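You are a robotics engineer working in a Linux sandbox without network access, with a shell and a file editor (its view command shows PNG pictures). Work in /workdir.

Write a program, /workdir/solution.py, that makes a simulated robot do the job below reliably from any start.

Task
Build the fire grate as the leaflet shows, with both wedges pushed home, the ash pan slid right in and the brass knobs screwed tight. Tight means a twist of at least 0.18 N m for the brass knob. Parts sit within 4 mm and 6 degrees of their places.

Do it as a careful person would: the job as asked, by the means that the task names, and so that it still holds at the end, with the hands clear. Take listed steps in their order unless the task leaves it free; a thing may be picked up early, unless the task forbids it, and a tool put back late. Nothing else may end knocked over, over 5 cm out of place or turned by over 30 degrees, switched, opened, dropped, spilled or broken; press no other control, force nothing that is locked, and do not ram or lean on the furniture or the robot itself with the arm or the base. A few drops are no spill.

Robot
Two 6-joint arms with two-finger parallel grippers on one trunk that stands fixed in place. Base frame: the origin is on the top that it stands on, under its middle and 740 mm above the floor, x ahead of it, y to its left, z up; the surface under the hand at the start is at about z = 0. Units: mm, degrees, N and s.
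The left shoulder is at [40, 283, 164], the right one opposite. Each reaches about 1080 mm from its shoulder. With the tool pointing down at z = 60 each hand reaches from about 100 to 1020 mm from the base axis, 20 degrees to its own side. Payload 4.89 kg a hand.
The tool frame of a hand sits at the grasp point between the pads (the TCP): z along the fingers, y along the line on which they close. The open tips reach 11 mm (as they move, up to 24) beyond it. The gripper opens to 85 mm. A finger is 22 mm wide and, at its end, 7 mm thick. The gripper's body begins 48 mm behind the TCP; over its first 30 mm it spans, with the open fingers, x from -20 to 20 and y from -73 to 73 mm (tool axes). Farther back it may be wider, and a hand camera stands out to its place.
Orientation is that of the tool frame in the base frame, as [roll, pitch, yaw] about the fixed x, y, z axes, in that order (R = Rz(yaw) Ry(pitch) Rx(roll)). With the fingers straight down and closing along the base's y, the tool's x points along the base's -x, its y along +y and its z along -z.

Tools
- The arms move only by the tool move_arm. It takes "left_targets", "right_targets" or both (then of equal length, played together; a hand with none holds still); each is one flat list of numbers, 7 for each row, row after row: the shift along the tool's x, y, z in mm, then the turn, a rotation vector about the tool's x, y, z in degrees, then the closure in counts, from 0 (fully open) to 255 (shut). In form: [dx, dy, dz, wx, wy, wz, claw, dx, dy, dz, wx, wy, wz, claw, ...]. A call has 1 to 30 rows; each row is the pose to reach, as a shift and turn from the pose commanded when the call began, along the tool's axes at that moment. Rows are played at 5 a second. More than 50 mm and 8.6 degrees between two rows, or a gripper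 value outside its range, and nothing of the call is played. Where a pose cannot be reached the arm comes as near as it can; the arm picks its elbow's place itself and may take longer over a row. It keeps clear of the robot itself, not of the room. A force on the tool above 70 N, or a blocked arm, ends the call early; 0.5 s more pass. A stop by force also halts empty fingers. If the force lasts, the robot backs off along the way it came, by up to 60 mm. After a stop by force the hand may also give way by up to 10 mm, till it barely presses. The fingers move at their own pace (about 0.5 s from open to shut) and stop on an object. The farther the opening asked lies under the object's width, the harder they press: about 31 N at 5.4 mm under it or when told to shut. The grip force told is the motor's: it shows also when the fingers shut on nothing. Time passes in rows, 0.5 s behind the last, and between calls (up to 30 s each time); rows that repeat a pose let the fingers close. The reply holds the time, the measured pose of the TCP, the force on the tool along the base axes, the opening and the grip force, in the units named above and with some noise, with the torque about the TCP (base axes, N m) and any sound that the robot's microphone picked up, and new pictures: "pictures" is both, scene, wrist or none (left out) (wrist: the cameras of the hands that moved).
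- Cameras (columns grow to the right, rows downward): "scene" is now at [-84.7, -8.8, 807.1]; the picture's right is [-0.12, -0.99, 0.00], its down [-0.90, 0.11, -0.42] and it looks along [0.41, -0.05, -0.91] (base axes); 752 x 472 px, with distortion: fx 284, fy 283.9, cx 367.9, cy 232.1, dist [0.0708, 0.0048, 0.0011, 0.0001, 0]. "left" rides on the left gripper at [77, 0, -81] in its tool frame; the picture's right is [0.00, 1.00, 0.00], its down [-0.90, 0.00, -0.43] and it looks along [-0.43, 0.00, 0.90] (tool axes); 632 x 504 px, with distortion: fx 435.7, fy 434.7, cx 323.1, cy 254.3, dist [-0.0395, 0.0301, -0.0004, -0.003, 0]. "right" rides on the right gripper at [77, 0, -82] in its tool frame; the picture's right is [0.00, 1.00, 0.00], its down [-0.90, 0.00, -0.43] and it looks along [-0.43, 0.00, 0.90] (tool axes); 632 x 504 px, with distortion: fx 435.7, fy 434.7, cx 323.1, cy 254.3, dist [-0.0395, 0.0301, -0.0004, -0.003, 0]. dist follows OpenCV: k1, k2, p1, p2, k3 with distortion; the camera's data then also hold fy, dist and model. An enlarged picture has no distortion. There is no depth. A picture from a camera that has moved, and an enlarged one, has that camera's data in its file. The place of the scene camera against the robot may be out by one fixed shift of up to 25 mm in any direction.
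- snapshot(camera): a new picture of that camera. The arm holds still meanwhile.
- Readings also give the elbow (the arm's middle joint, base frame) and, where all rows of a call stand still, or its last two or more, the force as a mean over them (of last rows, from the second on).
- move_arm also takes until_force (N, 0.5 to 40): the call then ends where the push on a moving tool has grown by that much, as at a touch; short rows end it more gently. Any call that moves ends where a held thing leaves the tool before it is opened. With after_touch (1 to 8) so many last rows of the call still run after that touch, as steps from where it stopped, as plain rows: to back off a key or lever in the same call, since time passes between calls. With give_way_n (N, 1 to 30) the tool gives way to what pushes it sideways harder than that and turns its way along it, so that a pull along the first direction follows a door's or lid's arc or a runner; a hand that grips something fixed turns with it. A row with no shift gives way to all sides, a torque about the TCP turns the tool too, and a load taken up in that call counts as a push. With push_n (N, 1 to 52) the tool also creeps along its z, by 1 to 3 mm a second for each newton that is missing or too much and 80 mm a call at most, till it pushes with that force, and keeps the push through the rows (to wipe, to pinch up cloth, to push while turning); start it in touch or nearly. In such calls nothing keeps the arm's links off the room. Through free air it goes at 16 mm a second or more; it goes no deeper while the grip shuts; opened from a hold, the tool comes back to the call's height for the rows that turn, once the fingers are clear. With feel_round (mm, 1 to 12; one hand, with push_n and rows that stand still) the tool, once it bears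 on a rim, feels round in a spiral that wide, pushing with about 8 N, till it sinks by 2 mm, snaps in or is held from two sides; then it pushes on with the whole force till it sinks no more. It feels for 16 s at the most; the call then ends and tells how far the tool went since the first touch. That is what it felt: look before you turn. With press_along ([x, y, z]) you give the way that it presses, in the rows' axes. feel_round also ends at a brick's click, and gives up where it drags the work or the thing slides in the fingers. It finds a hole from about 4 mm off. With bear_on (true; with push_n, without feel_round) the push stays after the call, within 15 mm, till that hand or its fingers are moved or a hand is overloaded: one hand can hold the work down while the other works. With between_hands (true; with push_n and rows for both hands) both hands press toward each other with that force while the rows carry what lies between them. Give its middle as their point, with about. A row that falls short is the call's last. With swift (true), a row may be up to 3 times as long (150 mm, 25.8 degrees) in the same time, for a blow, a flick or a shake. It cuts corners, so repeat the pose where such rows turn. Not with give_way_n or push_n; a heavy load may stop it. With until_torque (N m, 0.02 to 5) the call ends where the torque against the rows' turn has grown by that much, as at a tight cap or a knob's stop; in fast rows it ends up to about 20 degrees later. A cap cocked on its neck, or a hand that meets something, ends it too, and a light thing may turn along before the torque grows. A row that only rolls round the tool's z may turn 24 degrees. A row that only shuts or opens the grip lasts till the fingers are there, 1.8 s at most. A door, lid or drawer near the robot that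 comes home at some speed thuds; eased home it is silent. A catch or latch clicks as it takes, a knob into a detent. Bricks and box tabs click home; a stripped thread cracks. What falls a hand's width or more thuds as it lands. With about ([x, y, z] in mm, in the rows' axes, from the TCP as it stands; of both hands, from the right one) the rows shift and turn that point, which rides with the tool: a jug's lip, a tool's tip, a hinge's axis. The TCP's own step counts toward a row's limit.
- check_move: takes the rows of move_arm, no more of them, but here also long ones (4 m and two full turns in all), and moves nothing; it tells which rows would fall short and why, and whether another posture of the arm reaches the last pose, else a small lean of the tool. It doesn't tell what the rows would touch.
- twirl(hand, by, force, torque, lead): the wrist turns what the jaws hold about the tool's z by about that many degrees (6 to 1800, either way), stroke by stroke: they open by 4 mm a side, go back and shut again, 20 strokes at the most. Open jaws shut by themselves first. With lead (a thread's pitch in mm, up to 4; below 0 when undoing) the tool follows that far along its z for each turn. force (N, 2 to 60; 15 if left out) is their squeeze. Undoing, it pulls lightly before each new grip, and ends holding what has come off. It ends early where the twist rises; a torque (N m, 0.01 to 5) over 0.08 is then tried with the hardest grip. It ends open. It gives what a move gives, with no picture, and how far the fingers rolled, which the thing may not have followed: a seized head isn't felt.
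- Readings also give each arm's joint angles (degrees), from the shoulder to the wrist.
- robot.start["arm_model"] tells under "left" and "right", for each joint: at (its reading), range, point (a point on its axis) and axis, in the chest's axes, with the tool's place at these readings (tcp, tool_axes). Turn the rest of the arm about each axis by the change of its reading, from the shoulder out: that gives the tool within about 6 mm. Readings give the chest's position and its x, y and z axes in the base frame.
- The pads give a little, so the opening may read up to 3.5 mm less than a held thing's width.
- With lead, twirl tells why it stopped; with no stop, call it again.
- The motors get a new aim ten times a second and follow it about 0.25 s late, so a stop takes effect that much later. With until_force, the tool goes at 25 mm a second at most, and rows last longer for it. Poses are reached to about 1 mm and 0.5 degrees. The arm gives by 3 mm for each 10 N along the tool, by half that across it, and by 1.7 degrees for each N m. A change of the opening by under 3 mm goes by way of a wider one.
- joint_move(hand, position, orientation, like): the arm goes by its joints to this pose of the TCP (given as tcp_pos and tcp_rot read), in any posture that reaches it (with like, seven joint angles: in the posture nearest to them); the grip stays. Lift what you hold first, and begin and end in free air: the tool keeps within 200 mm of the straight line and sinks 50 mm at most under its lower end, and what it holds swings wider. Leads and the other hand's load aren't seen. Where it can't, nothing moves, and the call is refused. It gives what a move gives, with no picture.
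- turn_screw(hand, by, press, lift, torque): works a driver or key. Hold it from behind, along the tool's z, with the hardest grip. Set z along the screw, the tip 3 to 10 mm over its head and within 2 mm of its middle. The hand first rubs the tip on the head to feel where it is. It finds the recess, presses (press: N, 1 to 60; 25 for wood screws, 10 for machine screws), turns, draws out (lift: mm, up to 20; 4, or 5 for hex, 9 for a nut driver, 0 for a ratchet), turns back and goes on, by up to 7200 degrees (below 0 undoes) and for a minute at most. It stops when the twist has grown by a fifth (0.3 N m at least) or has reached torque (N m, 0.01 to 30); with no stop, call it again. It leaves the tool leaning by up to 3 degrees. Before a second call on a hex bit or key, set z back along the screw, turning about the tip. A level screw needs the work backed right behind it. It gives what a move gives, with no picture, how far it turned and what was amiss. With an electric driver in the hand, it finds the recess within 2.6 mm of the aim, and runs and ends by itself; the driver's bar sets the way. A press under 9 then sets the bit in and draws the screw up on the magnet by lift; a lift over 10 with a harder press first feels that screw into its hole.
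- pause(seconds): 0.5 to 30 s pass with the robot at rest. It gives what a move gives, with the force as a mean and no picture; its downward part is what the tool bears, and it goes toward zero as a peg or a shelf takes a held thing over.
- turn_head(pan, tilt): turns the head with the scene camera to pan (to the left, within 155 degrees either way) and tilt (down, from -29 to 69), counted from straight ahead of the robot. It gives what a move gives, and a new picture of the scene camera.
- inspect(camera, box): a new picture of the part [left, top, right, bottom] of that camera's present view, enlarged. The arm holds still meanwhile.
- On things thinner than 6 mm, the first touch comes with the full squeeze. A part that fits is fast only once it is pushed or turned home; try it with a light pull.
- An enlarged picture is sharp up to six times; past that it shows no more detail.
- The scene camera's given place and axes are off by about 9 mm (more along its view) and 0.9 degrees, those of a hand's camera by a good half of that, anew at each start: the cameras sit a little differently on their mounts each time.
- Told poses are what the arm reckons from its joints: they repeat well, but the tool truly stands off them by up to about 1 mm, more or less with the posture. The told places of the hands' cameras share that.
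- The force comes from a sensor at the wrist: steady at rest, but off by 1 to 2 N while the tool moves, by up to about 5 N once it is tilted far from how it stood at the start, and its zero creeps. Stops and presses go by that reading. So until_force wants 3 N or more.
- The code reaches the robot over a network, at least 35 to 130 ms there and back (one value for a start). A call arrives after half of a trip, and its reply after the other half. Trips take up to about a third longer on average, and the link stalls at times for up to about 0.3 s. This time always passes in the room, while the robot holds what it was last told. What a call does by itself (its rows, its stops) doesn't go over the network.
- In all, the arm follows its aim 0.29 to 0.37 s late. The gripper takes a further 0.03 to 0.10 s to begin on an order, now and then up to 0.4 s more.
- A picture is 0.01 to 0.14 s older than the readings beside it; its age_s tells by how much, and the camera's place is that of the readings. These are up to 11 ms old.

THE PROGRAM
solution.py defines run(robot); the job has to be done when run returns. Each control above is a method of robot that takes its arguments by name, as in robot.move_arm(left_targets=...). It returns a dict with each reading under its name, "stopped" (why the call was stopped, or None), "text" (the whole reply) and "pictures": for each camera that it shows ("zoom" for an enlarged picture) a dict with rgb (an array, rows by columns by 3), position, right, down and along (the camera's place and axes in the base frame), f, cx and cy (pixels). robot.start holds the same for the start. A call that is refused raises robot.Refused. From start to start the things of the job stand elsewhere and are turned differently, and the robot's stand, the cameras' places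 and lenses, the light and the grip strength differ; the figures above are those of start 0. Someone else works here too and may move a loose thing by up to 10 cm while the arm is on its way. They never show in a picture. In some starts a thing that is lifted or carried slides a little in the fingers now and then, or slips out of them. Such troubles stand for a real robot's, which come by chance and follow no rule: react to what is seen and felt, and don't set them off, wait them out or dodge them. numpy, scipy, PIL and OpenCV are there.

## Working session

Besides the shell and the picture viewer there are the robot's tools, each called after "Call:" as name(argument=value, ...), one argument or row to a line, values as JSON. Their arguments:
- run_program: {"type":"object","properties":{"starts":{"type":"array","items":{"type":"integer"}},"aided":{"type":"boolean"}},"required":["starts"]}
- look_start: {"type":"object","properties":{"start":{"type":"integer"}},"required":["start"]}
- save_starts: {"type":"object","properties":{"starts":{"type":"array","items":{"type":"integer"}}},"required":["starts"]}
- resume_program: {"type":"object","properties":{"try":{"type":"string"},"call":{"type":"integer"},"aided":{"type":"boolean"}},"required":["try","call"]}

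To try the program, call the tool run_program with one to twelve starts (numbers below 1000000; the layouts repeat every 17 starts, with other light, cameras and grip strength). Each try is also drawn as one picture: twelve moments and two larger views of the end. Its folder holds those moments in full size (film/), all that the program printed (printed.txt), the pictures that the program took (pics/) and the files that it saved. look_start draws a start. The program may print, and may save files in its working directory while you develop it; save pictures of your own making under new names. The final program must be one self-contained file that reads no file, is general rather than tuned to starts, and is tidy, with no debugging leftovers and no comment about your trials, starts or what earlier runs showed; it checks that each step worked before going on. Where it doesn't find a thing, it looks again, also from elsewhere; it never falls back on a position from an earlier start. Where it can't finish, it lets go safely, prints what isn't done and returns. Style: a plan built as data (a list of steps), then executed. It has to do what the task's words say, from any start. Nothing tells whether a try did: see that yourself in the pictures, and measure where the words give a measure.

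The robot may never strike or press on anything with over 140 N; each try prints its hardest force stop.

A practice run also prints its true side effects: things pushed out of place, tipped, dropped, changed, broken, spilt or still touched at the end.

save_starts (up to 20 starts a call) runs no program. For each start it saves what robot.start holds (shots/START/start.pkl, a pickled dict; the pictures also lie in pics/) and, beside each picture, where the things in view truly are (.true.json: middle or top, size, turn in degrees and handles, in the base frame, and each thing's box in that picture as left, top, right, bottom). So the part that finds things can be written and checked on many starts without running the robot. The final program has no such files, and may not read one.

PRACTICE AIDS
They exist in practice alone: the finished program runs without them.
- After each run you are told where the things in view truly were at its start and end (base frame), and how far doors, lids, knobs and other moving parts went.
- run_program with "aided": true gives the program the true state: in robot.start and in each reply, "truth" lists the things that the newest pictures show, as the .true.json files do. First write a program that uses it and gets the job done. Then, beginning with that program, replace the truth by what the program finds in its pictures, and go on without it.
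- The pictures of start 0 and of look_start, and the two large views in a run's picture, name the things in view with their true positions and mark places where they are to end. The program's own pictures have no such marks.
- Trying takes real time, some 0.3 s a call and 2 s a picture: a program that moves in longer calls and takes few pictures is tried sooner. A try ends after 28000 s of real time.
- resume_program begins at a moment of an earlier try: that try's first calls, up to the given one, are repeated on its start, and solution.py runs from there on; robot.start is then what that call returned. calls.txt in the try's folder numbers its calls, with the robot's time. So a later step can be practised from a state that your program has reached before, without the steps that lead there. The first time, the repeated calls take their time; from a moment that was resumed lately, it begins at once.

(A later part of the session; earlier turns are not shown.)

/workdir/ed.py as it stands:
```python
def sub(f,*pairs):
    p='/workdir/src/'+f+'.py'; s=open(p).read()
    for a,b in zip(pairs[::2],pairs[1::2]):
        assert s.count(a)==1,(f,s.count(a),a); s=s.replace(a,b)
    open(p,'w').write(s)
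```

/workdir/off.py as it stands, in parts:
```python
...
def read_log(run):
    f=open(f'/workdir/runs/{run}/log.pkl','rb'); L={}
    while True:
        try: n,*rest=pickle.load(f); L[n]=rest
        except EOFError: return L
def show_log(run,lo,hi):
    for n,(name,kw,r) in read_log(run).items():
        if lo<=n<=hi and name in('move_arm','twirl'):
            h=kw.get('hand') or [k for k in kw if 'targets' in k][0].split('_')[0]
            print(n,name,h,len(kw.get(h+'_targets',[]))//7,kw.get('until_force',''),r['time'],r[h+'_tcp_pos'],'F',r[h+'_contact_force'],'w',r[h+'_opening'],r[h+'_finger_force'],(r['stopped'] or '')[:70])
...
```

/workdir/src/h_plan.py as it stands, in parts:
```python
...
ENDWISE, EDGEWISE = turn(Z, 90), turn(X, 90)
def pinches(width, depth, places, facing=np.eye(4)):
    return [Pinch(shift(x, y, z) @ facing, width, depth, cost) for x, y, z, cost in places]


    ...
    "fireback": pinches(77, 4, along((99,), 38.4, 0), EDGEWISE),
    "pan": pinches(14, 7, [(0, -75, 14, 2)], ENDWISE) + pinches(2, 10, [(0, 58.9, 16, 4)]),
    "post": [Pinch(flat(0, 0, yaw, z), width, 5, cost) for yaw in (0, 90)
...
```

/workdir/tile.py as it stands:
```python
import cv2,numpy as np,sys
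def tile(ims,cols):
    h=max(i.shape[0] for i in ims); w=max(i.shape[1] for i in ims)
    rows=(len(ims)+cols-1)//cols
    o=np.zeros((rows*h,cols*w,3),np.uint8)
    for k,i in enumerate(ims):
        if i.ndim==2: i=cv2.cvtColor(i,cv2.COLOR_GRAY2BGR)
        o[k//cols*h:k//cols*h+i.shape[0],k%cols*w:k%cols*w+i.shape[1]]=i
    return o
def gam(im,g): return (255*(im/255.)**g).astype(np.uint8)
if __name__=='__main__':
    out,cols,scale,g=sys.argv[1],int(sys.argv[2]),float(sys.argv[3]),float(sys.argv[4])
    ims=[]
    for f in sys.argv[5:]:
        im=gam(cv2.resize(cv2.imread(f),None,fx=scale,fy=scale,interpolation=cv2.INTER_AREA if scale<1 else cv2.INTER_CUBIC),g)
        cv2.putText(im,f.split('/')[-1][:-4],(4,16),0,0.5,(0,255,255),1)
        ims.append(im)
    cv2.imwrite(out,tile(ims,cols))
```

```bash
cd /workdir; python3 - <<'E'
from ed import sub
sub('h_plan','''pinches(14, 7, [(0, -75, 14, 2)], ENDWISE) + pinches(2, 10, [(0, 58.9, 16, 4)]),''','''pinches(3, 10, [(0, 58.9, 16, 2)]),''')
from off import *
show_log('021_start59',548,557); show_log('021_start59',577,582); show_log('021_start59',646,655)
L=read_log('021_start59')
for n in (551,578,653): print(L[n][2]['right_joint angles'],L[n][2]['right_tcp_rot'],L[n][2]['right_wrist_torque'],[l for l in L[n][2]['text'].split('\n') if not l.startswith(('left_','right_','chest','head','time'))])
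E
grep -h "leant\|hardest press" runs/0{15,17,19,20,21}_*/printed.txt | cut -c1-100 | head; grep -l "leant" runs/*/printed.txt; for r in 017_start8 019_start25; do awk '/CK 17 /{p=1} /CK 18 /{p=0} p' runs/$r/printed.txt | grep "move\|lifted\|Trouble" | cut -c1-140; done
```

```text
548 move_arm right 5  1105.8 [160.0, -278.0, 56.3] F [-1.0, 1.2, -0.2] w 33.6 0.0 
549 move_arm right 9 6 1108.3 [159.3, -307.7, 26.5] F [-0.7, 1.8, -0.4] w 33.6 0.1 
550 move_arm right 2  1109.6 [159.3, -307.7, 26.5] F [-0.8, 1.1, 0.7] w 12.2 33.0 
551 move_arm right 13 16 1113.5 [159.0, -289.5, 74.5] F [-0.6, 1.1, -5.1] w 12.2 33.0 stopped in row 13 (right hand): the force on the tool changed by as mu
552 move_arm right 2  1114.6 [159.0, -289.6, 74.6] F [-0.2, 2.6, -5.5] w 12.2 32.7 
553 move_arm right 3  1117.1 [161.1, -307.2, 82.0] F [2.4, 2.8, -2.8] w 12.5 33.2 
554 move_arm right 12 6 1120.2 [159.1, -307.7, 27.9] F [0.4, 1.8, 0.1] w 12.2 32.5 stopped in row 12 (right hand): the force on the tool changed by as mu
555 move_arm right 2  1121.6 [159.1, -307.9, 27.9] F [-0.1, 1.8, 0.4] w 19.5 0.0 
556 move_arm right 6  1123.5 [160.7, -251.4, 85.2] F [-0.6, 0.6, -0.7] w 19.5 0.0 
557 move_arm right 2  1125.0 [160.7, -251.4, 85.1] F [-0.5, 0.5, -0.2] w 85.1 0.0 
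577 move_arm right 2  1170.2 [158.8, -308.3, 26.2] F [0.4, 1.9, -0.4] w 12.2 32.6 
578 move_arm right 13 16 1173.8 [159.3, -291.8, 73.3] F [-0.3, 2.4, -1.9] w 12.2 32.8 stopped in row 13 (right hand): the force on the tool changed by as mu
579 move_arm right 2  1174.9 [159.3, -291.8, 73.1] F [-0.2, 2.4, -2.0] w 12.2 32.8 
580 move_arm right 12  1179.1 [159.4, -308.2, 81.2] F [-0.2, 1.4, -1.7] w 12.5 33.0 
581 move_arm right 12 6 1182.1 [158.6, -308.8, 31.2] F [-0.4, 0.3, -2.2] w 12.2 32.4 stopped in row 12 (right hand): the force on the tool changed by as mu
582 move_arm right 2  1183.4 [158.7, -308.9, 31.5] F [-0.7, 1.1, -0.4] w 19.5 0.1 
646 move_arm right 9 6 1348.3 [158.1, -307.3, 26.6] F [0.0, 1.8, -0.7] w 33.6 0.0 
647 move_arm right 2  1349.6 [158.0, -307.2, 26.7] F [0.1, 0.6, -0.6] w 12.2 33.0 
648 move_arm right 13 16 1353.2 [158.0, -285.4, 77.6] F [-0.3, 0.8, -3.5] w 12.2 33.2 
651 move_arm right 20  1359.3 [368.4, -175.4, 76.7] F [0.6, 1.7, 0.8] w 12.2 33.0 
652 move_arm right 12 6 1362.3 [369.0, -174.9, 27.7] F [0.6, 1.2, -0.5] w 12.2 32.3 stopped in row 12 (right hand): the force on the tool changed by as mu
653 move_arm right 2  1363.6 [369.3, -175.0, 28.1] F [0.1, 1.5, 1.3] w 19.5 0.1 
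654 move_arm right 3  1364.9 [377.5, -175.0, 33.3] F [0.3, 1.1, 1.2] w 19.5 0.1 
655 move_arm right 15  1368.8 [350.1, -158.8, 308.0] F [0.9, 1.4, 1.0] w 19.5 0.0 
[46.8, -8.6, 0.0, 144.2, 98.7, 118.8, -32.3] [-179.6, -45.6, -91.3] [-0.26, -0.15, 0.09] ["right joints allow a turn about the tool's z of: [200.0, -140.0]", "stopped in row 13 (right hand): the force on the tool changed by as much as was asked; the commanded pose now lies on the row's line, as far along as the tool got"]
[46.0, -8.7, 0.0, 144.6, 99.0, 118.8, 147.2] [-179.8, 45.5, 88.7] [-0.38, -0.1, 0.1] ["right joints allow a turn about the tool's z of: [20.0, -320.0]", "stopped in row 13 (right hand): the force on the tool changed by as much as was asked; the commanded pose now lies on the row's line, as far along as the tool got"]
[11.7, 33.5, 0.0, 102.7, 76.9, 79.7, 5.7] [179.3, -59.8, -179.5] [-0.12, -0.15, 0.26] ["right joints allow a turn about the tool's z of: [170.0, -180.0]", 'the right wrist leant on something, up to 6 N']
      [227] the left forearm leant on something, up to 33 N stopped in row 6 (left hand): the arm wa
      [229] the left forearm leant on something, up to 70 N hardest press of base, trunk or arm so f
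      [230] hardest press of base, trunk or arm so far: 67 N
      [231] hardest press of base, trunk or arm so far: 67 N
      [232] hardest press of base, trunk or arm so far: 67 N
      [233] hardest press of base, trunk or arm so far: 67 N
      [234] hardest press of base, trunk or arm so far: 67 N
      [235] hardest press of base, trunk or arm so far: 67 N stopped in row 12 (right hand): touch
      [236] hardest press of base, trunk or arm so far: 67 N
      [237] hardest press of base, trunk or arm so far: 67 N
runs/003_start12/printed.txt
runs/015_start0/printed.txt
runs/017_start0/printed.txt
runs/020_start35/printed.txt
runs/020_start37/printed.txt
runs/021_start52/printed.txt
runs/021_start59/printed.txt
   move plain rail [ 157. -396.    0.] right at [88.8  0.  26.7] z [-0.7  0.  -0.7] open 33.4 cost 10.4
     lifted 1412 F [ 0.7 -3.3 -5.8] M [ 34. -12.  11.] w 12.1
   move plain rail [ 345. -245.    0.] right at [ 0.   0.  26.1] z [ 0.  0. -1.] open 33.4 cost 1.5
     lifted 1437 F [-1.4 -0.7 -2.9] M [ 14. -16.  -5.] w 12.1
```

View /workdir/runs/021_start59/o0650_grip.jpg

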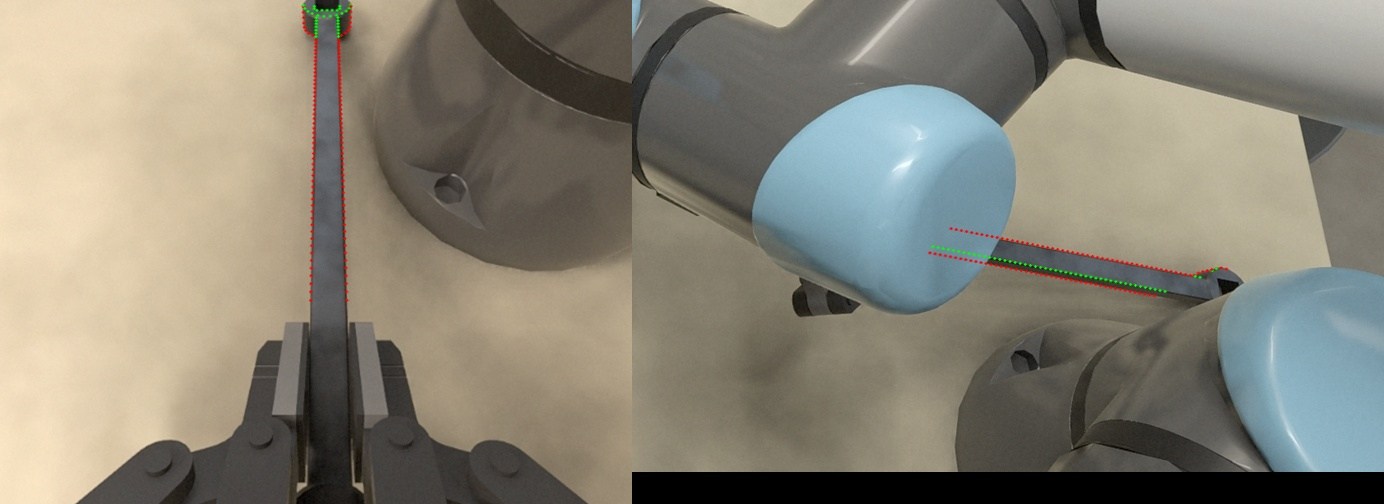

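```bash
cd /workdir; ls; ls src; wc -l src/*.py; grep leant runs/02*/printed.txt
```

```text
ba.py
cal.pkl
dims.py
ed.py
fin.sh
fitdims.py
layouts.txt
meas.py
mk.sh
mont.py
mount12.pkl
off.py
old
pics
pr.sh
probe_pts.pkl
replay.py
runs
shots
sim.py
simall.sh
solution.py
src
start0
stress.py
stress2.py
t.py
t40.py
t41.py
t42.py
t43.py
t44.py
t45.py
t46.py
t47.py
t48.py
t49.py
t50.py
t51.py
t52.py
t53.py
t54.py
t55.py
t56.py
t57.py
t58.py
t59.py
t60.py
t61.py
t62.py
t63.py
t_find.py
tile.py
tr.sh
v
0_doc.py
a_geom.py
b_shape.py
c_parts.py
d_view.py
e_find.py
f_rig.py
g_survey.py
h_plan.py
i_hands.py
j_job.py
x1.py
x10.py
x11.py
x2.py
x3.py
x4.py
x5.py
x6.py
x7.py
x8.py
x9.py
x_explore_base.py
x_old_view.py
y_dev.py
     7 src/0_doc.py
   143 src/a_geom.py
   101 src/b_shape.py
   136 src/c_parts.py
   284 src/d_view.py
   269 src/e_find.py
   286 src/f_rig.py
   185 src/g_survey.py
   241 src/h_plan.py
   187 src/i_hands.py
   390 src/j_job.py
    26 src/x1.py
    13 src/x10.py
    28 src/x11.py
    47 src/x2.py
    32 src/x3.py
    31 src/x4.py
    32 src/x5.py
    10 src/x6.py
    23 src/x7.py
    22 src/x8.py
    13 src/x9.py
    80 src/x_explore_base.py
    74 src/x_old_view.py
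    69 src/y_dev.py
  2729 total
runs/020_start35/printed.txt:      [190] the left upper arm leant on something, up to 4 N
runs/020_start37/printed.txt:      [190] the left upper arm leant on something, up to 5 N
runs/020_start37/printed.txt:      [191] the left upper arm leant on something, up to 5 N
runs/021_start52/printed.txt:      [220] the left upper arm leant on something, up to 5 N
runs/021_start59/printed.txt:      [653] the right wrist leant on something, up to 6 N
runs/021_start59/printed.txt:      [654] the right wrist leant on something, up to 6 N
```

```bash
cd /workdir; cat src/i_hands.py
```

```text
# ---------------------------------------------------------------------------
# Taking, passing and putting down
# ---------------------------------------------------------------------------

EMPTY = 1.0
# How far a part can roll and yaw between the pads, which flat faces cannot.
WOBBLE = {"twisted rail": (25, 8), "pan": (10, 3)}
TOPPLING = ("post", "fireback")


class Handler(Planner):
    def __init__(self, robot):
        super().__init__(robot)
        self.current = self.frame
        self.taken_from = None

    def open_wide(self, arm):
        """Takes the fingers out of the camera's way, if there is room."""
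        if arm.jaws < OPEN and self.clearance(Posture(arm, arm.T, OPEN), arm.other.posture().whole) > 3:
            self.set_jaws(arm, OPEN)

    def hover(self, move):
        part, arm, grasp = move[:3]
        self.tell(move)  #DBG
        self.current, tool = part, part.T @ grasp.take
        lifted = [Posture(arm, T, grasp.width, (part.kind, inv(grasp.hold))) for T in lifting(tool, move.lift)]
        if self.room_for(arm, [Posture(arm, tool @ shift(z=-APPROACH), OPEN)]) < 5:
            self.set_jaws(arm, move.opening)
        self.travel(arm, tool @ shift(z=-APPROACH), [Posture(arm, tool, move.opening), *lifted])

    def refit_part(self, part, views):
        """Corrects the place of a part that lies still."""
        before = part.local
        share = settle(sights_of(views, [part], self.bodies), sliding(part, 3, 5))
        if share < CERTAIN:
            part.local = before
            share = refit(views, [part], self.bodies, 8, 8)
        self.note('look', views, [part], round(share, 2), untwist(inv(before) @ part.local))  #DBG
        if share < BORNE_OUT:
            part.local = before
            if sum(s.matches()[1] for s in sights_of(views, [part], self.bodies)) > 15:
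                raise Trouble(f"the {part.kind} is not where it was")

    def grip(self, move):
        part, arm, grasp = move[:3]
        tool, arm.jaws = part.T @ grasp.take, move.opening
        self.follow(arm, [tool @ shift(z=-42)], pace=0.5)
        self.touch(arm, tool, 6, step=5)
        self.say(arm, 'down', untwist(inv(tool) @ arm.T))  #DBG
        if gap(arm.T, tool)[0] > 2.5:
            raise Trouble(f"the fingers met something on their way to the {part.kind}")
        self.set_jaws(arm, 0)
        if abs(arm.opening - grasp.width) > 4 or arm.opening < EMPTY:
            raise Trouble(f"the fingers closed to {arm.opening:.1f} mm on the {part.kind}")
        x, _, z = (inv(arm.T) @ tool)[:3, 3]
        part.local, part.on, arm.held = shift(x, 0, z) @ inv(grasp.hold), arm, part

    def take(self, move):
        """Grips and lifts a part, and looks whether one that is held far from its middle has sagged."""
        part, arm, grasp = move[:3]
        self.failed.append((arm, part.T @ grasp.take))
        self.hover(move)
        self.refit_part(part, [self.snap(arm)])
        self.grip(move)
        self.taken_from = part.T
        self.haunts.append(Body(part.kind, part.T))
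        stopped = self.play(arm, stepped([arm.aim, *lifting(arm.aim, move.lift)], 6), until_force=16)["stopped"]
        if stopped:
            raise Trouble(f"the {part.kind} did not come up ({stopped})")
        self.failed.pop()
        self.say(arm, 'lifted')  #DBG
        if math.dist(part.middle[:2], arm.T[:2, 3]) > 42:
            self.measure_grip(arm, [self.snap(arm), self.zoom(part.middle, 450)], BORNE_OUT)

    def measure_grip(self, arm, views, least):
        """Measures how the held part sits in the fingers, allowing for a slide. False if it is not seen there."""
        part, fits, (roll, yaw) = arm.held, [], WOBBLE.get(arm.held.kind, (0, 0))
        before, pads = part.local, inv(part.local) @ shift(z=finger_reach(arm.opening) - 6)
        for doubt, (mm, degrees) in enumerate(((0, 0), (12, 20), (35, 100))):
            if doubt < 2 or max(fits)[0] < 0.7:
                part.local = before
                if doubt:
                    slide = Slack(part, (mm, 0, mm, roll, degrees, yaw), pads)
                    scan(sights_of(views, [part], self.bodies), slide, 2.5 * doubt, 125 * degrees + 500 * roll)
                sights = sights_of(views, [part], self.bodies)
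                adjust(sights, [Slack(part, (1, 0.5, 1, 0.5 + roll / 10, 2, 0.5 + yaw / 10), pads)])
                fits.append((support(sights) - 0.05 * doubt, doubt, part.local))
        share, _, part.local = max(fits)
        self.note('grip', views, [part, self.frame], [round(float(f[0]), 2) for f in fits], untwist(inv(pads) @ inv(before) @ part.local @ pads))  #DBG
        if share < least:
            part.local = before
        return share >= least

    def check_grip(self, arm, views):
        if arm.opening < EMPTY or not self.measure_grip(arm, views, 0.52):
            raise Trouble(f"the {arm.held.kind} is not seen in the fingers")

    def release(self, arm):
        arm.held = self.taken_from = None
        self.set_jaws(arm, float(arm.opening) + 7)
        self.follow(arm, [self.withdrawn(arm, RETREAT)], pace=0.7)
        self.open_wide(arm)

    def let_go(self, arm, on=None):
        arm.held.put(arm.held.T, on)
        self.release(arm)

    def put_down(self, arm, place):
        """Carries the held part to a pose in which something bears it, and leaves it there."""
        part, tool = arm.held, place @ inv(arm.held.local)
        self.travel(arm, raised(tool, 55), [arm.posture(tool)])
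        self.touch(arm, raised(tool, -4), 6, step=5)
        self.let_go(arm)
        part.put(place)

    def hand_over(self, first, ways):
        """Lifts a part with one hand and takes it with the other. Returns the other hand's move."""
        part, giver, taker = first.part, first.arm, first.arm.other
        self.take(first)
        for _ in range(3):
            meeting = self.meeting(part, giver, inv(part.local), first.grasp.width, ways)
            if not meeting:
                break
            offer, move = meeting
            self.tell(move)  #DBG
            self.travel(giver, offer @ inv(part.local))
            if not self.reach(taker, offer @ move.grasp.take @ shift(z=-2 * APPROACH)):
                break
            self.check_grip(giver, [self.snap(giver), self.snap(taker), self.zoom(part.middle, 350)])
            if max(np.divide(gap(part.T @ move.grasp.take, offer @ move.grasp.take), (15, 10))) < 1:
                self.grip(move)
                self.release(giver)
                return move
        raise Trouble(f"the {part.kind} cannot be passed to the other hand")

    def pick_up(self, parts, ways, steady=True, pass_upright=True):
        """Gets one of the parts into a hand that can bring it along one of the ways. Returns the move, or None."""
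        move = self.choose(parts, ways, steady)
        if move:
            self.take(move)
            return move
        first = self.choose_giver([part for part in parts if pass_upright or part.T[2, 2] < 0.9], ways)
        return first and self.hand_over(first, ways)

    def shift_aside(self, part, shunned=()):
        """Moves a part to a free spot where it is easy to take, upright if that can be done. False if no hand can."""
        move = part.kind not in TOPPLING and self.pick_up([part], self.free_spots(part, shunned), steady=False)
        if not move and part.T[2, 2] < 0.9:
            move = self.pick_up([part], self.free_spots(part, shunned, upright=False), steady=False)
        if move:
            self.put_down(move.arm, move.way.poses[-1])
            self.search_around(part.middle)
        return bool(move)

    # After trouble

    def unload(self, arm):
        """Leaves the held part where it rests, or else puts it back, on a free spot or, at worst, straight down."""
        part = arm.held
        self.set_jaws(arm, 0)
        if arm.opening < EMPTY:
            arm.held = None
            return self.lose(part)
        if min(part.lowest, separation(part, self.frame, 9)) > 3:
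            places = [self.taken_from] * (self.taken_from is not None) + [w.poses[-1] for w in self.free_spots(part)]
            for place in places:
                down = Posture(arm, place @ inv(part.local), arm.opening + 6)
                above = arm.posture(raised(down.gripper.T, 55))
                if min(self.room_for(arm, [down, above]), down.gripper.lowest + 3) > 0:
                    return self.put_down(arm, place)
            while not self.touch(arm, raised(arm.aim, -60), 5, step=5) and arm.T[2, 3] > 0:
                pass
        self.let_go(arm)

    def free_hands(self):
        """Leaves both hands empty and parked."""
        for arm in sorted(self.arms, key=lambda arm: arm.held is not None):
            if arm.held:
                self.unload(arm)
            elif arm.T[2, 3] < 70 or self.clearance(arm.posture(), arm.other.posture().whole) < 12:
                self.set_jaws(arm, max(arm.jaws, float(arm.opening) + 7 * (arm.jaws == 0)))
                self.touch(arm, self.withdrawn(arm, 60), 12, step=5)
        for arm in sorted(self.arms, key=lambda arm: -arm.T[2, 3]):
            self.park(arm)
            self.open_wide(arm)
```

```bash
cd /workdir; cat src/0_doc.py src/a_geom.py src/b_shape.py src/c_parts.py
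```

```text
"""Builds the fire grate with two arms.

PLAN, at the end, lists the leaflet's steps. The robot first calibrates its cameras on the frame and finds the parts by
fitting models of them to its pictures. For each step it chooses a hand and a grasp, brings the part over the frame,
measures both again, sets the part in by touch and looks whether it sits. After any trouble it frees its hands, looks
over the table again and goes on from what it finds there.
"""
import math
from collections import Counter, namedtuple
from functools import cached_property, lru_cache
from itertools import islice, product, takewhile

import cv2
import numpy as np
from scipy.optimize import least_squares
from scipy.spatial import ConvexHull
from scipy.spatial.distance import cdist
from scipy.spatial.transform import Rotation

# ---------------------------------------------------------------------------
# Poses (4 x 4 matrices, mm) and arm kinematics (degrees)
# ---------------------------------------------------------------------------

X, Y, Z = np.eye(3)
HANDS = ("left", "right")


def pose(p=(0, 0, 0), R=None):
    T = np.eye(4)
    T[:3, 3] = p
    if R is not None:
        T[:3, :3] = R
    return T


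def shift(x=0.0, y=0.0, z=0.0):
    return pose((x, y, z))


def turn(axis, degrees):
    return pose(R=cv2.Rodrigues(np.asarray(axis, float) * math.radians(degrees))[0])


def flat(x, y, yaw, z=0.0):
    return shift(x, y, z) @ turn(Z, yaw)


def inv(T):
    return pose(-T[:3, :3].T @ T[:3, 3], T[:3, :3].T)


def carry(T, points):
    return np.asarray(points, float) @ T[:3, :3].T + T[:3, 3]


def twist(v):
    """The pose for a shift (mm) and a rotation vector (degrees)."""
    return pose(v[:3], cv2.Rodrigues(np.radians(np.asarray(v[3:6], float)))[0])


def untwist(T):
    return np.r_[T[:3, 3], Rotation.from_matrix(T[:3, :3]).as_rotvec(degrees=True)]


def gap(A, B):
    """Distance and angle between two poses."""
    v = untwist(inv(A) @ B)
    return np.linalg.norm(v[:3]), np.linalg.norm(v[3:])


def unit(v):
    return np.asarray(v, float) / np.linalg.norm(v)


def wrap(a):
    return (a + 180.0) % 360.0 - 180.0


def heading(v):
    return math.degrees(math.atan2(v[1], v[0]))


DOWN = pose(R=np.diag([-1.0, 1.0, -1.0]))
MIRROR = np.diag([1.0, -1.0, 1.0, 1.0])
JOINT_LOW = np.array([-170.0, -95.0, 2.0, -66.0, -170.0, -175.0])
JOINT_HIGH = np.array([170.0, 112.0, 159.0, 273.0, 170.0, 175.0])
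UPPER_ARM, FOREARM, WRIST_SIDE, WRIST_AHEAD, WRIST_TO_TCP = 425.0, 392.0, 134.0, 100.0, 242.0
# Base, shoulder, upper arm, elbow, forearm and the three wrist links: how many balls, and their radius.
LINKS = ((5, 68), (4, 63), (11, 58), (4, 63), (12, 48), (5, 46), (4, 46), (4, 44))
BALL_LINKS = np.repeat(np.arange(len(LINKS)), [count for count, _ in LINKS])
FIXED_BALLS = LINKS[0][0] + 1
BALL_RADII = np.array([LINKS[link][1] for link in BALL_LINKS], float)
BALL_WEIGHTS = np.vstack([np.linspace(*np.eye(9)[i:i + 2], count) for i, (count, _) in enumerate(LINKS)])


class Kinematics:
    """Elbow-up kinematics of one arm; the left arm is the right one mirrored."""

    def __init__(self, hand, root):
        self.root = np.asarray(root, float)
        self.mirror = MIRROR if hand == "left" else np.eye(4)

    def polar(self, T):
        """A tool pose as swing, reach, height, pitch, fifth and sixth joint; None if too near."""
        L = self.mirror @ pose(-self.root) @ T @ self.mirror
        wrist = L[:3, 3] - WRIST_TO_TCP * L[:3, 2]
        square = wrist[0] ** 2 + wrist[1] ** 2 - WRIST_SIDE ** 2
        if square < 1.0:
            return None
        reach = math.sqrt(square)
        swing = wrap(heading(wrist) - heading((reach, WRIST_SIDE)))
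        L = turn(Z, -swing) @ L
        z = L[:3, 2]
        pitch = heading((-z[2], -z[0]))
        fifth = 90.0 - math.degrees(math.asin(np.clip(z[1], -1, 1)))
        rest = turn(X, fifth - 90.0) @ turn(Y, -pitch) @ L
        return np.array([swing, reach, wrist[2], pitch, fifth, -heading(-rest[:3, 0])])

    def from_polar(self, c):
        swing, reach, height, pitch, fifth, sixth = c
        L = (turn(Z, swing) @ shift(reach, WRIST_SIDE, height) @ turn(Y, pitch) @ turn(X, 90.0 - fifth)
             @ turn(Z, -sixth) @ DOWN @ shift(z=WRIST_TO_TCP))
        return pose(self.root) @ self.mirror @ L @ self.mirror

    def joints(self, T):
        """The joint angles for a tool pose, or None if it is out of reach."""
        c = self.polar(T)
        if c is None:
            return None
        swing, reach, height, pitch, fifth, sixth = c
        a = reach - WRIST_AHEAD * math.cos(math.radians(pitch))
        b = height + WRIST_AHEAD * math.sin(math.radians(pitch))
        cosine = (a * a + b * b - UPPER_ARM ** 2 - FOREARM ** 2) / (2 * UPPER_ARM * FOREARM)
        if abs(cosine) > 1:
            return None
        elbow = math.acos(cosine)
        shoulder = heading((b, a)) - heading((UPPER_ARM + FOREARM * cosine, FOREARM * math.sin(elbow)))
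        elbow = math.degrees(elbow)
        q = np.array([swing, shoulder, elbow, shoulder + elbow - pitch, fifth, sixth])
        return q if np.all(q > JOINT_LOW) and np.all(q < JOINT_HIGH) else None

    def balls(self, q, T):
        """The links as a chain of balls (x, y, z, radius), in the order of LINKS."""
        shoulder, forearm = math.radians(q[1]), math.radians(q[1] + q[2])
        elbow = UPPER_ARM * np.array([math.sin(shoulder), 0, math.cos(shoulder)])
        wrist = elbow + FOREARM * np.array([math.sin(forearm), 0, math.cos(forearm)])
        knots = carry(pose(self.root) @ self.mirror @ turn(Z, q[0]),
                      [-150 * Z, 10 * Z, 160 * Y, elbow + 160 * Y, elbow + 20 * Y, wrist - 13 * Y, wrist + 146 * Y])
        knots = np.r_[knots, carry(T, [-(WRIST_TO_TCP + 12) * Z, -150 * Z])]
        return np.c_[BALL_WEIGHTS @ knots, BALL_RADII]


# ---------------------------------------------------------------------------
# Shapes: unions of convex solids, with sample points along their edges
# ---------------------------------------------------------------------------

def box(x0, x1, y0, y1, z0, z1):
    return np.array([(x, y, z) for x in (x0, x1) for y in (y0, y1) for z in (z0, z1)], float)


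def stack(*levels):
    """A solid through centred rectangles, each given as (z, half length, half width)."""
    return np.array([(i * a, j * b, z) for z, a, b in levels for i in (-1, 1) for j in (-1, 1)], float)


def lathe(*levels, sides=24):
    """A round solid through circles, each given as (z, radius)."""
    angles = np.arange(sides) * 2 * math.pi / sides
    return np.array([(r * math.cos(a), r * math.sin(a), z) for z, r in levels for a in angles])


def plate(outline, half):
    """An outline in x and z, given a thickness along y."""
    return np.array([(x, y, z) for x, z in outline for y in (-half, half)], float)


def eye(radius, hole, corners, z0, z1):
    """A round boss with a regular hole that is 2 * hole across its flats."""
    step = 2 * math.pi / corners
    solids = []
    for k in range(corners):
        rim = [(radius, (k - 0.5 + i * corners / 24) * step) for i in range(24 // corners + 1)]
        rim += [(hole / math.cos(step / 2), (k + i) * step) for i in (-0.5, 0.5)]
        solids.append(np.array([(r * math.cos(a), r * math.sin(a), z) for r, a in rim for z in (z0, z1)]))
    return solids


def moved(solids, x=0.0, y=0.0, z=0.0):
    return [s + (x, y, z) for s in solids]


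def both_sides(solids, axis=0):
    return solids + [s * (1 - 2 * np.eye(3)[axis]) for s in solids]


BALL = lathe((-0.97, 0.4), (-0.4, 0.97), (0.4, 0.97), (0.97, 0.4), sides=8)


class Shape:
    def __init__(self, solids, spacing=3.0):
        self.solids, self.spacing = solids, spacing
        self.corners = np.vstack(solids)
        self.middle = (self.corners.min(0) + self.corners.max(0)) / 2
        self.half = self.corners.max(0) - self.middle
        self.radius = np.linalg.norm(self.corners - self.middle, axis=1).max()
        planes, samples = [], []
        for solid in solids:
            hull = ConvexHull(solid)
            planes.append(np.unique(hull.equations.round(5), axis=0))
            for face, neighbours in enumerate(hull.neighbors):
                for k, other in enumerate(neighbours):
                    n1, n2 = hull.equations[face, :3], hull.equations[other, :3]
                    if other > face and n1 @ n2 < 0.9995:
                        a, b = solid[np.delete(hull.simplices[face], k)]
                        count = max(1, round(np.linalg.norm(b - a) / spacing))
                        samples += [(a + (b - a) * (i + 0.5) / count, unit(b - a), n1, n2) for i in range(count)]
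        self.planes = np.vstack(planes)
        self.first_plane = np.cumsum([0] + [len(p) for p in planes[:-1]])
        p, tangent, n1, n2 = np.array(samples).transpose(1, 0, 2)
        cosine = np.sum(n1 * n2, 1, keepdims=True)
        open_air = np.ones(len(p), bool)
        for n, m in ((n1, n2), (n2, n1)):
            into_face = (cosine * n - m) / np.sqrt(1 - cosine ** 2)
            open_air &= self.distance(p + 0.2 * into_face + 0.05 * n) > 0
        self.points, self.tangents, self.n1, self.n2 = p[open_air], tangent[open_air], n1[open_air], n2[open_air]
        self.sharp = cosine[open_air, 0] < 0.85
        self.cloud = np.r_[self.points, self.corners]

    def distance(self, points):
        """Roughly how far points lie outside the shape; negative inside."""
        heights = points @ self.planes[:, :3].T + self.planes[:, 3]
        return np.maximum.reduceat(heights, self.first_plane, axis=1).min(1)

    def nearest(self, points, limit):
        """The least distance to any of the points, if under the limit."""
        points = points[np.all(np.abs(points - self.middle) < self.half + limit, 1)]
        return min(limit, self.distance(points).min()) if len(points) else limit

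    def hides(self, points, viewer, swell):
        """Which points the shape hides from a viewer; all in the shape's own axes."""
        rays = viewer - points
        along = np.clip(np.sum((self.middle - points) * rays, 1) / np.sum(rays * rays, 1), 0, 1)
        hidden = np.linalg.norm(points + along[:, None] * rays - self.middle, axis=1) < self.radius + 2 * abs(swell)
        if hidden.any():
            height = points[hidden] @ self.planes[:, :3].T + self.planes[:, 3] - swell
            rise = rays[hidden] @ self.planes[:, :3].T + 1e-9
            t = -height / rise
            enter = np.maximum.reduceat(np.where(rise < 0, t, 0), self.first_plane, axis=1).clip(0)
            leave = np.minimum.reduceat(np.where(rise > 0, t, 1), self.first_plane, axis=1).clip(None, 1)
            hidden[hidden] = ((enter < leave) & (leave < 1)).any(1)
        return hidden


# ---------------------------------------------------------------------------
# The kit. The frame's x runs across the grate and its y from front to back.
# ---------------------------------------------------------------------------

SIDE, FRONT, SLOT, NOTCH = 122.0, -97.0, 93.0, 31.0


def frame_solids():
    lug = [stack((48, 5.8, 6.8), (65.2, 5.8, 6.8)), stack((77.2, 5.8, 6.8), (81, 5.8, 6.8), (87, 2.9, 3.5)),
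           *both_sides([box(-5.8, 5.8, 3.4, 6.8, 65.2, 77.2)], 1)]
    cheek = np.array([(x, y, z) for x in (94.3, 113.8) for y, z in ((2, 40), (6.8, 40), (6.8, 82), (5, 82), (2, 75.5))])
    slot = [*both_sides([cheek], 1), box(94.3, 113.8, -6.8, 6.8, 34.4, 40),
            plate([(105.5, 40), (113.8, 40), (113.8, 81), (110, 81), (105.5, 72)], 2)]
    side = [box(109, 135.5, -90, 99.8, 0, 7.5), box(116.6, 127.5, -87, 86.3, 34.2, 48),
            box(114.3, 129.8, 86.3, 99.8, 7.5, 48), *moved(lug, SIDE), *moved(slot, y=SLOT),
            *moved(eye(13.3, 6.3, 4, 0, 55.8), SIDE, FRONT)]
    tooth = stack((47.8, 8.9, 4.8), (52, 8.9, 4.8), (56, 6.1, 4.8))
    bearer = [box(-116.6, 116.6, -4.8, 4.8, 34.6, 47.8)] + [tooth + X * (i - 3.5) * NOTCH for i in range(8)]
    return both_sides(side) + both_sides(moved(bearer, y=45), 1) + [box(-109, 109, 72.2, 79.8, 0.5, 8)]


def bar_solids():
    cuts = [[(54.6, 5), (52.8, 14.6)], [(65.7, 8.9), (60, 16.7)], [(73.1, 18.7), (64.7, 22.8)],
            [(79.3, 37.3), (70.4, 39.9)]]
    half = [plate(a + b, 5.9) for a, b in zip(cuts, cuts[1:])]
    half.append(plate([(27.5, 0), (36.7, 0), (39.2, 2), (39.2, 5), (27.5, 5)], 5.9))
    return both_sides(half) + [stack((5, 54.6, 5.9), (14.6, 52.8, 5.9))]


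def keeper_solids():
    end = [box(128.8, 141.6, -11.3, 11.3, 0, 8), *both_sides([box(115, 128.8, 7.8, 11.3, 0, 8)], 1)]
    return both_sides(end) + [box(-115, 115, -11.3, 11.3, 0, 8)]


def fireback_solids():
    half = [(103, 0), (105, 4), (105, 60.6), (101, 68.6), (93, 74.8), (75, 82.2), (55, 87.1), (35, 90), (12, 91.6)]
    return [plate(half + [(-x, z) for x, z in half], 1.4)]


def pan_solids():
    outer, inner = ([(97.6 * i + r * math.cos(a), 51.6 * j + r * math.sin(a))
                     for k, (i, j) in enumerate(((1, 1), (-1, 1), (-1, -1), (1, -1)))
                     for a in np.radians(90 * k + np.arange(0, 91, 30))] for r in (8, 6.5))
    section = (outer, 12), (outer, 23.8), (inner, 23.8), (inner, 0.3)
    walls = [np.array([(*ring[k], z) for k in (i - 1, i) for ring, z in section]) for i in range(len(outer))]
    return walls + [np.array([(*p, z) for p in inner for z in (0.3, 2)]), box(-6.7, 6.7, -96, -59, 10, 18.5),
                    lathe((1, 10.8), (24.6, 10.8), (26.6, 8.3)) - 96 * Y]


def twisted_rail_solids():
    end = [*moved(eye(10.9, 3.7, 12, 0, 12), SIDE), box(60, 113, -4.1, 4.1, 1.9, 10.1)]
    return both_sides(end) + [carry(shift(z=6) @ turn(Y, 90), lathe((-60, 5.2), (60, 5.2), sides=12))]


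def holder_solids(half_length, height):
    return [box(-half_length, half_length, -16, 16, 0, height), box(-half_length - 22, half_length + 22, -12, 12, 0, 3)]


SHAPES = {kind: Shape(solids, spacing) for kind, solids, spacing in (
    ("frame", frame_solids(), 3.0),
    ("bar", bar_solids(), 3.0),
    ("keeper", keeper_solids(), 3.0),
    ("wedge", [box(-6.8, 6.8, -6.7, 6.7, 0, 17.8), plate([(6.8, 0), (6.8, 12.4), (48.5, 6.6), (48.5, 0)], 2.6)], 1.5),
    ("fireback", fireback_solids(), 3.0),
    ("pan", pan_solids(), 4.0),
    ("post", [stack((0, 4, 4), (4, 5.8, 5.8), (104.2, 5.8, 5.8), (107.8, 4.3, 4.3)),
              lathe((54, 9), (58, 11.3), (61.8, 11.4)), lathe((107, 2.9), (128, 2.9), (129, 2.1), sides=16)], 2.0),
    ("plain rail", both_sides(moved(eye(13, 6.8, 4, 0, 12), SIDE)) + [box(-111, 111, -5.7, 5.7, 0.5, 11)], 3.0),
    ("twisted rail", twisted_rail_solids(), 3.0),
    ("knob", [lathe((0, 8.9), (5.2, 8.9), (7.2, 6.9)),
              lathe(*[(20.4 - 14 * math.cos(a), 14 * math.sin(a)) for a in np.radians(np.arange(25, 180, 15))],
                    sides=16)], 3.0),
    ("fireback holder", holder_solids(60, 31), 3.0),
    ("post holder", holder_solids(48, 30), 3.0),
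    ("table", [box(-400, 400, -600, 600, -30, 0)], 20.0),
    ("leaflet", [plate([(-2, 0), (148, 265), (152, 0)], 210)], 10.0),
    ("mast", [lathe((0, 54), (80, 54), sides=12) - 5 * X, box(-120, 80, -28, 28, 76, 116),
              np.r_[lathe((100, 24), sides=8), lathe((750, 24), sides=8) - 200 * X]], 10.0),
)}
OPEN = 85


def finger_reach(opening):
    """How far the finger tips stand out beyond the TCP."""
    return math.sqrt(57.15 ** 2 - (opening / 2 - 5) ** 2) - 32.5


@lru_cache(maxsize=None)
def gripper_shape(opening):
    h, tip = opening / 2, finger_reach(opening)
    knuckle = max(h + 34, 67)
    sections = [(7.5, h, h + 13.5, tip - 33), (14.5, h, h + 32, tip - 43), (18, h / 2, h + 37, tip - 52),
                (21, 0, knuckle, -64), (21, 0, knuckle, -78), (21, 0, 38, -100)]
    link = np.array([(i * x, y, z) for x, y0, y1, z in sections for i in (-1, 1) for y in (y0, y1)])
    finger = [box(-11, 11, h, h + 6.5, tip - 37.5, tip), box(-7.5, 7.5, h, h + 13.5, tip - 37.5, tip - 6), link]
    body = [stack((-48, 21, 40), (-78, 30, 40), (-104, 38, 30)), lathe((-104, 39), (-142, 39), sides=8),
            box(-56, -30, -22, 22, -126, -84), box(64, 102, -17, 17, -122, -80), box(30, 80, -17, 17, -142, -110)]
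    return Shape(both_sides(finger, 1) + body, 12.0)


class Body:
    """Something with a pose, which may ride on another body."""

    def __init__(self, kind, local, on=None):
        self.kind, self.local, self.on = kind, local, on
        self.shape = SHAPES.get(kind)

    @property
    def T(self):
        return self.local if self.on is None else self.on.T @ self.local

    def put(self, T, on=None):
        self.local, self.on = T if on is None else inv(on.T) @ T, on

    @property
    def middle(self):
        return carry(self.T, self.shape.middle)

    @property
    def lowest(self):
        return carry(self.T, self.shape.corners)[:, 2].min()


def gripper(T, opening):
    body = Body("gripper", T)
    body.shape = gripper_shape(round(np.clip(opening, 0, OPEN)))
    return body


def separation(a, b, limit):
    L = inv(a.T) @ b.T
    if np.linalg.norm(carry(L, b.shape.middle) - a.shape.middle) > a.shape.radius + b.shape.radius + limit:
        return limit
    return b.shape.nearest(carry(inv(L), a.shape.cloud), a.shape.nearest(carry(L, b.shape.cloud), limit))
```

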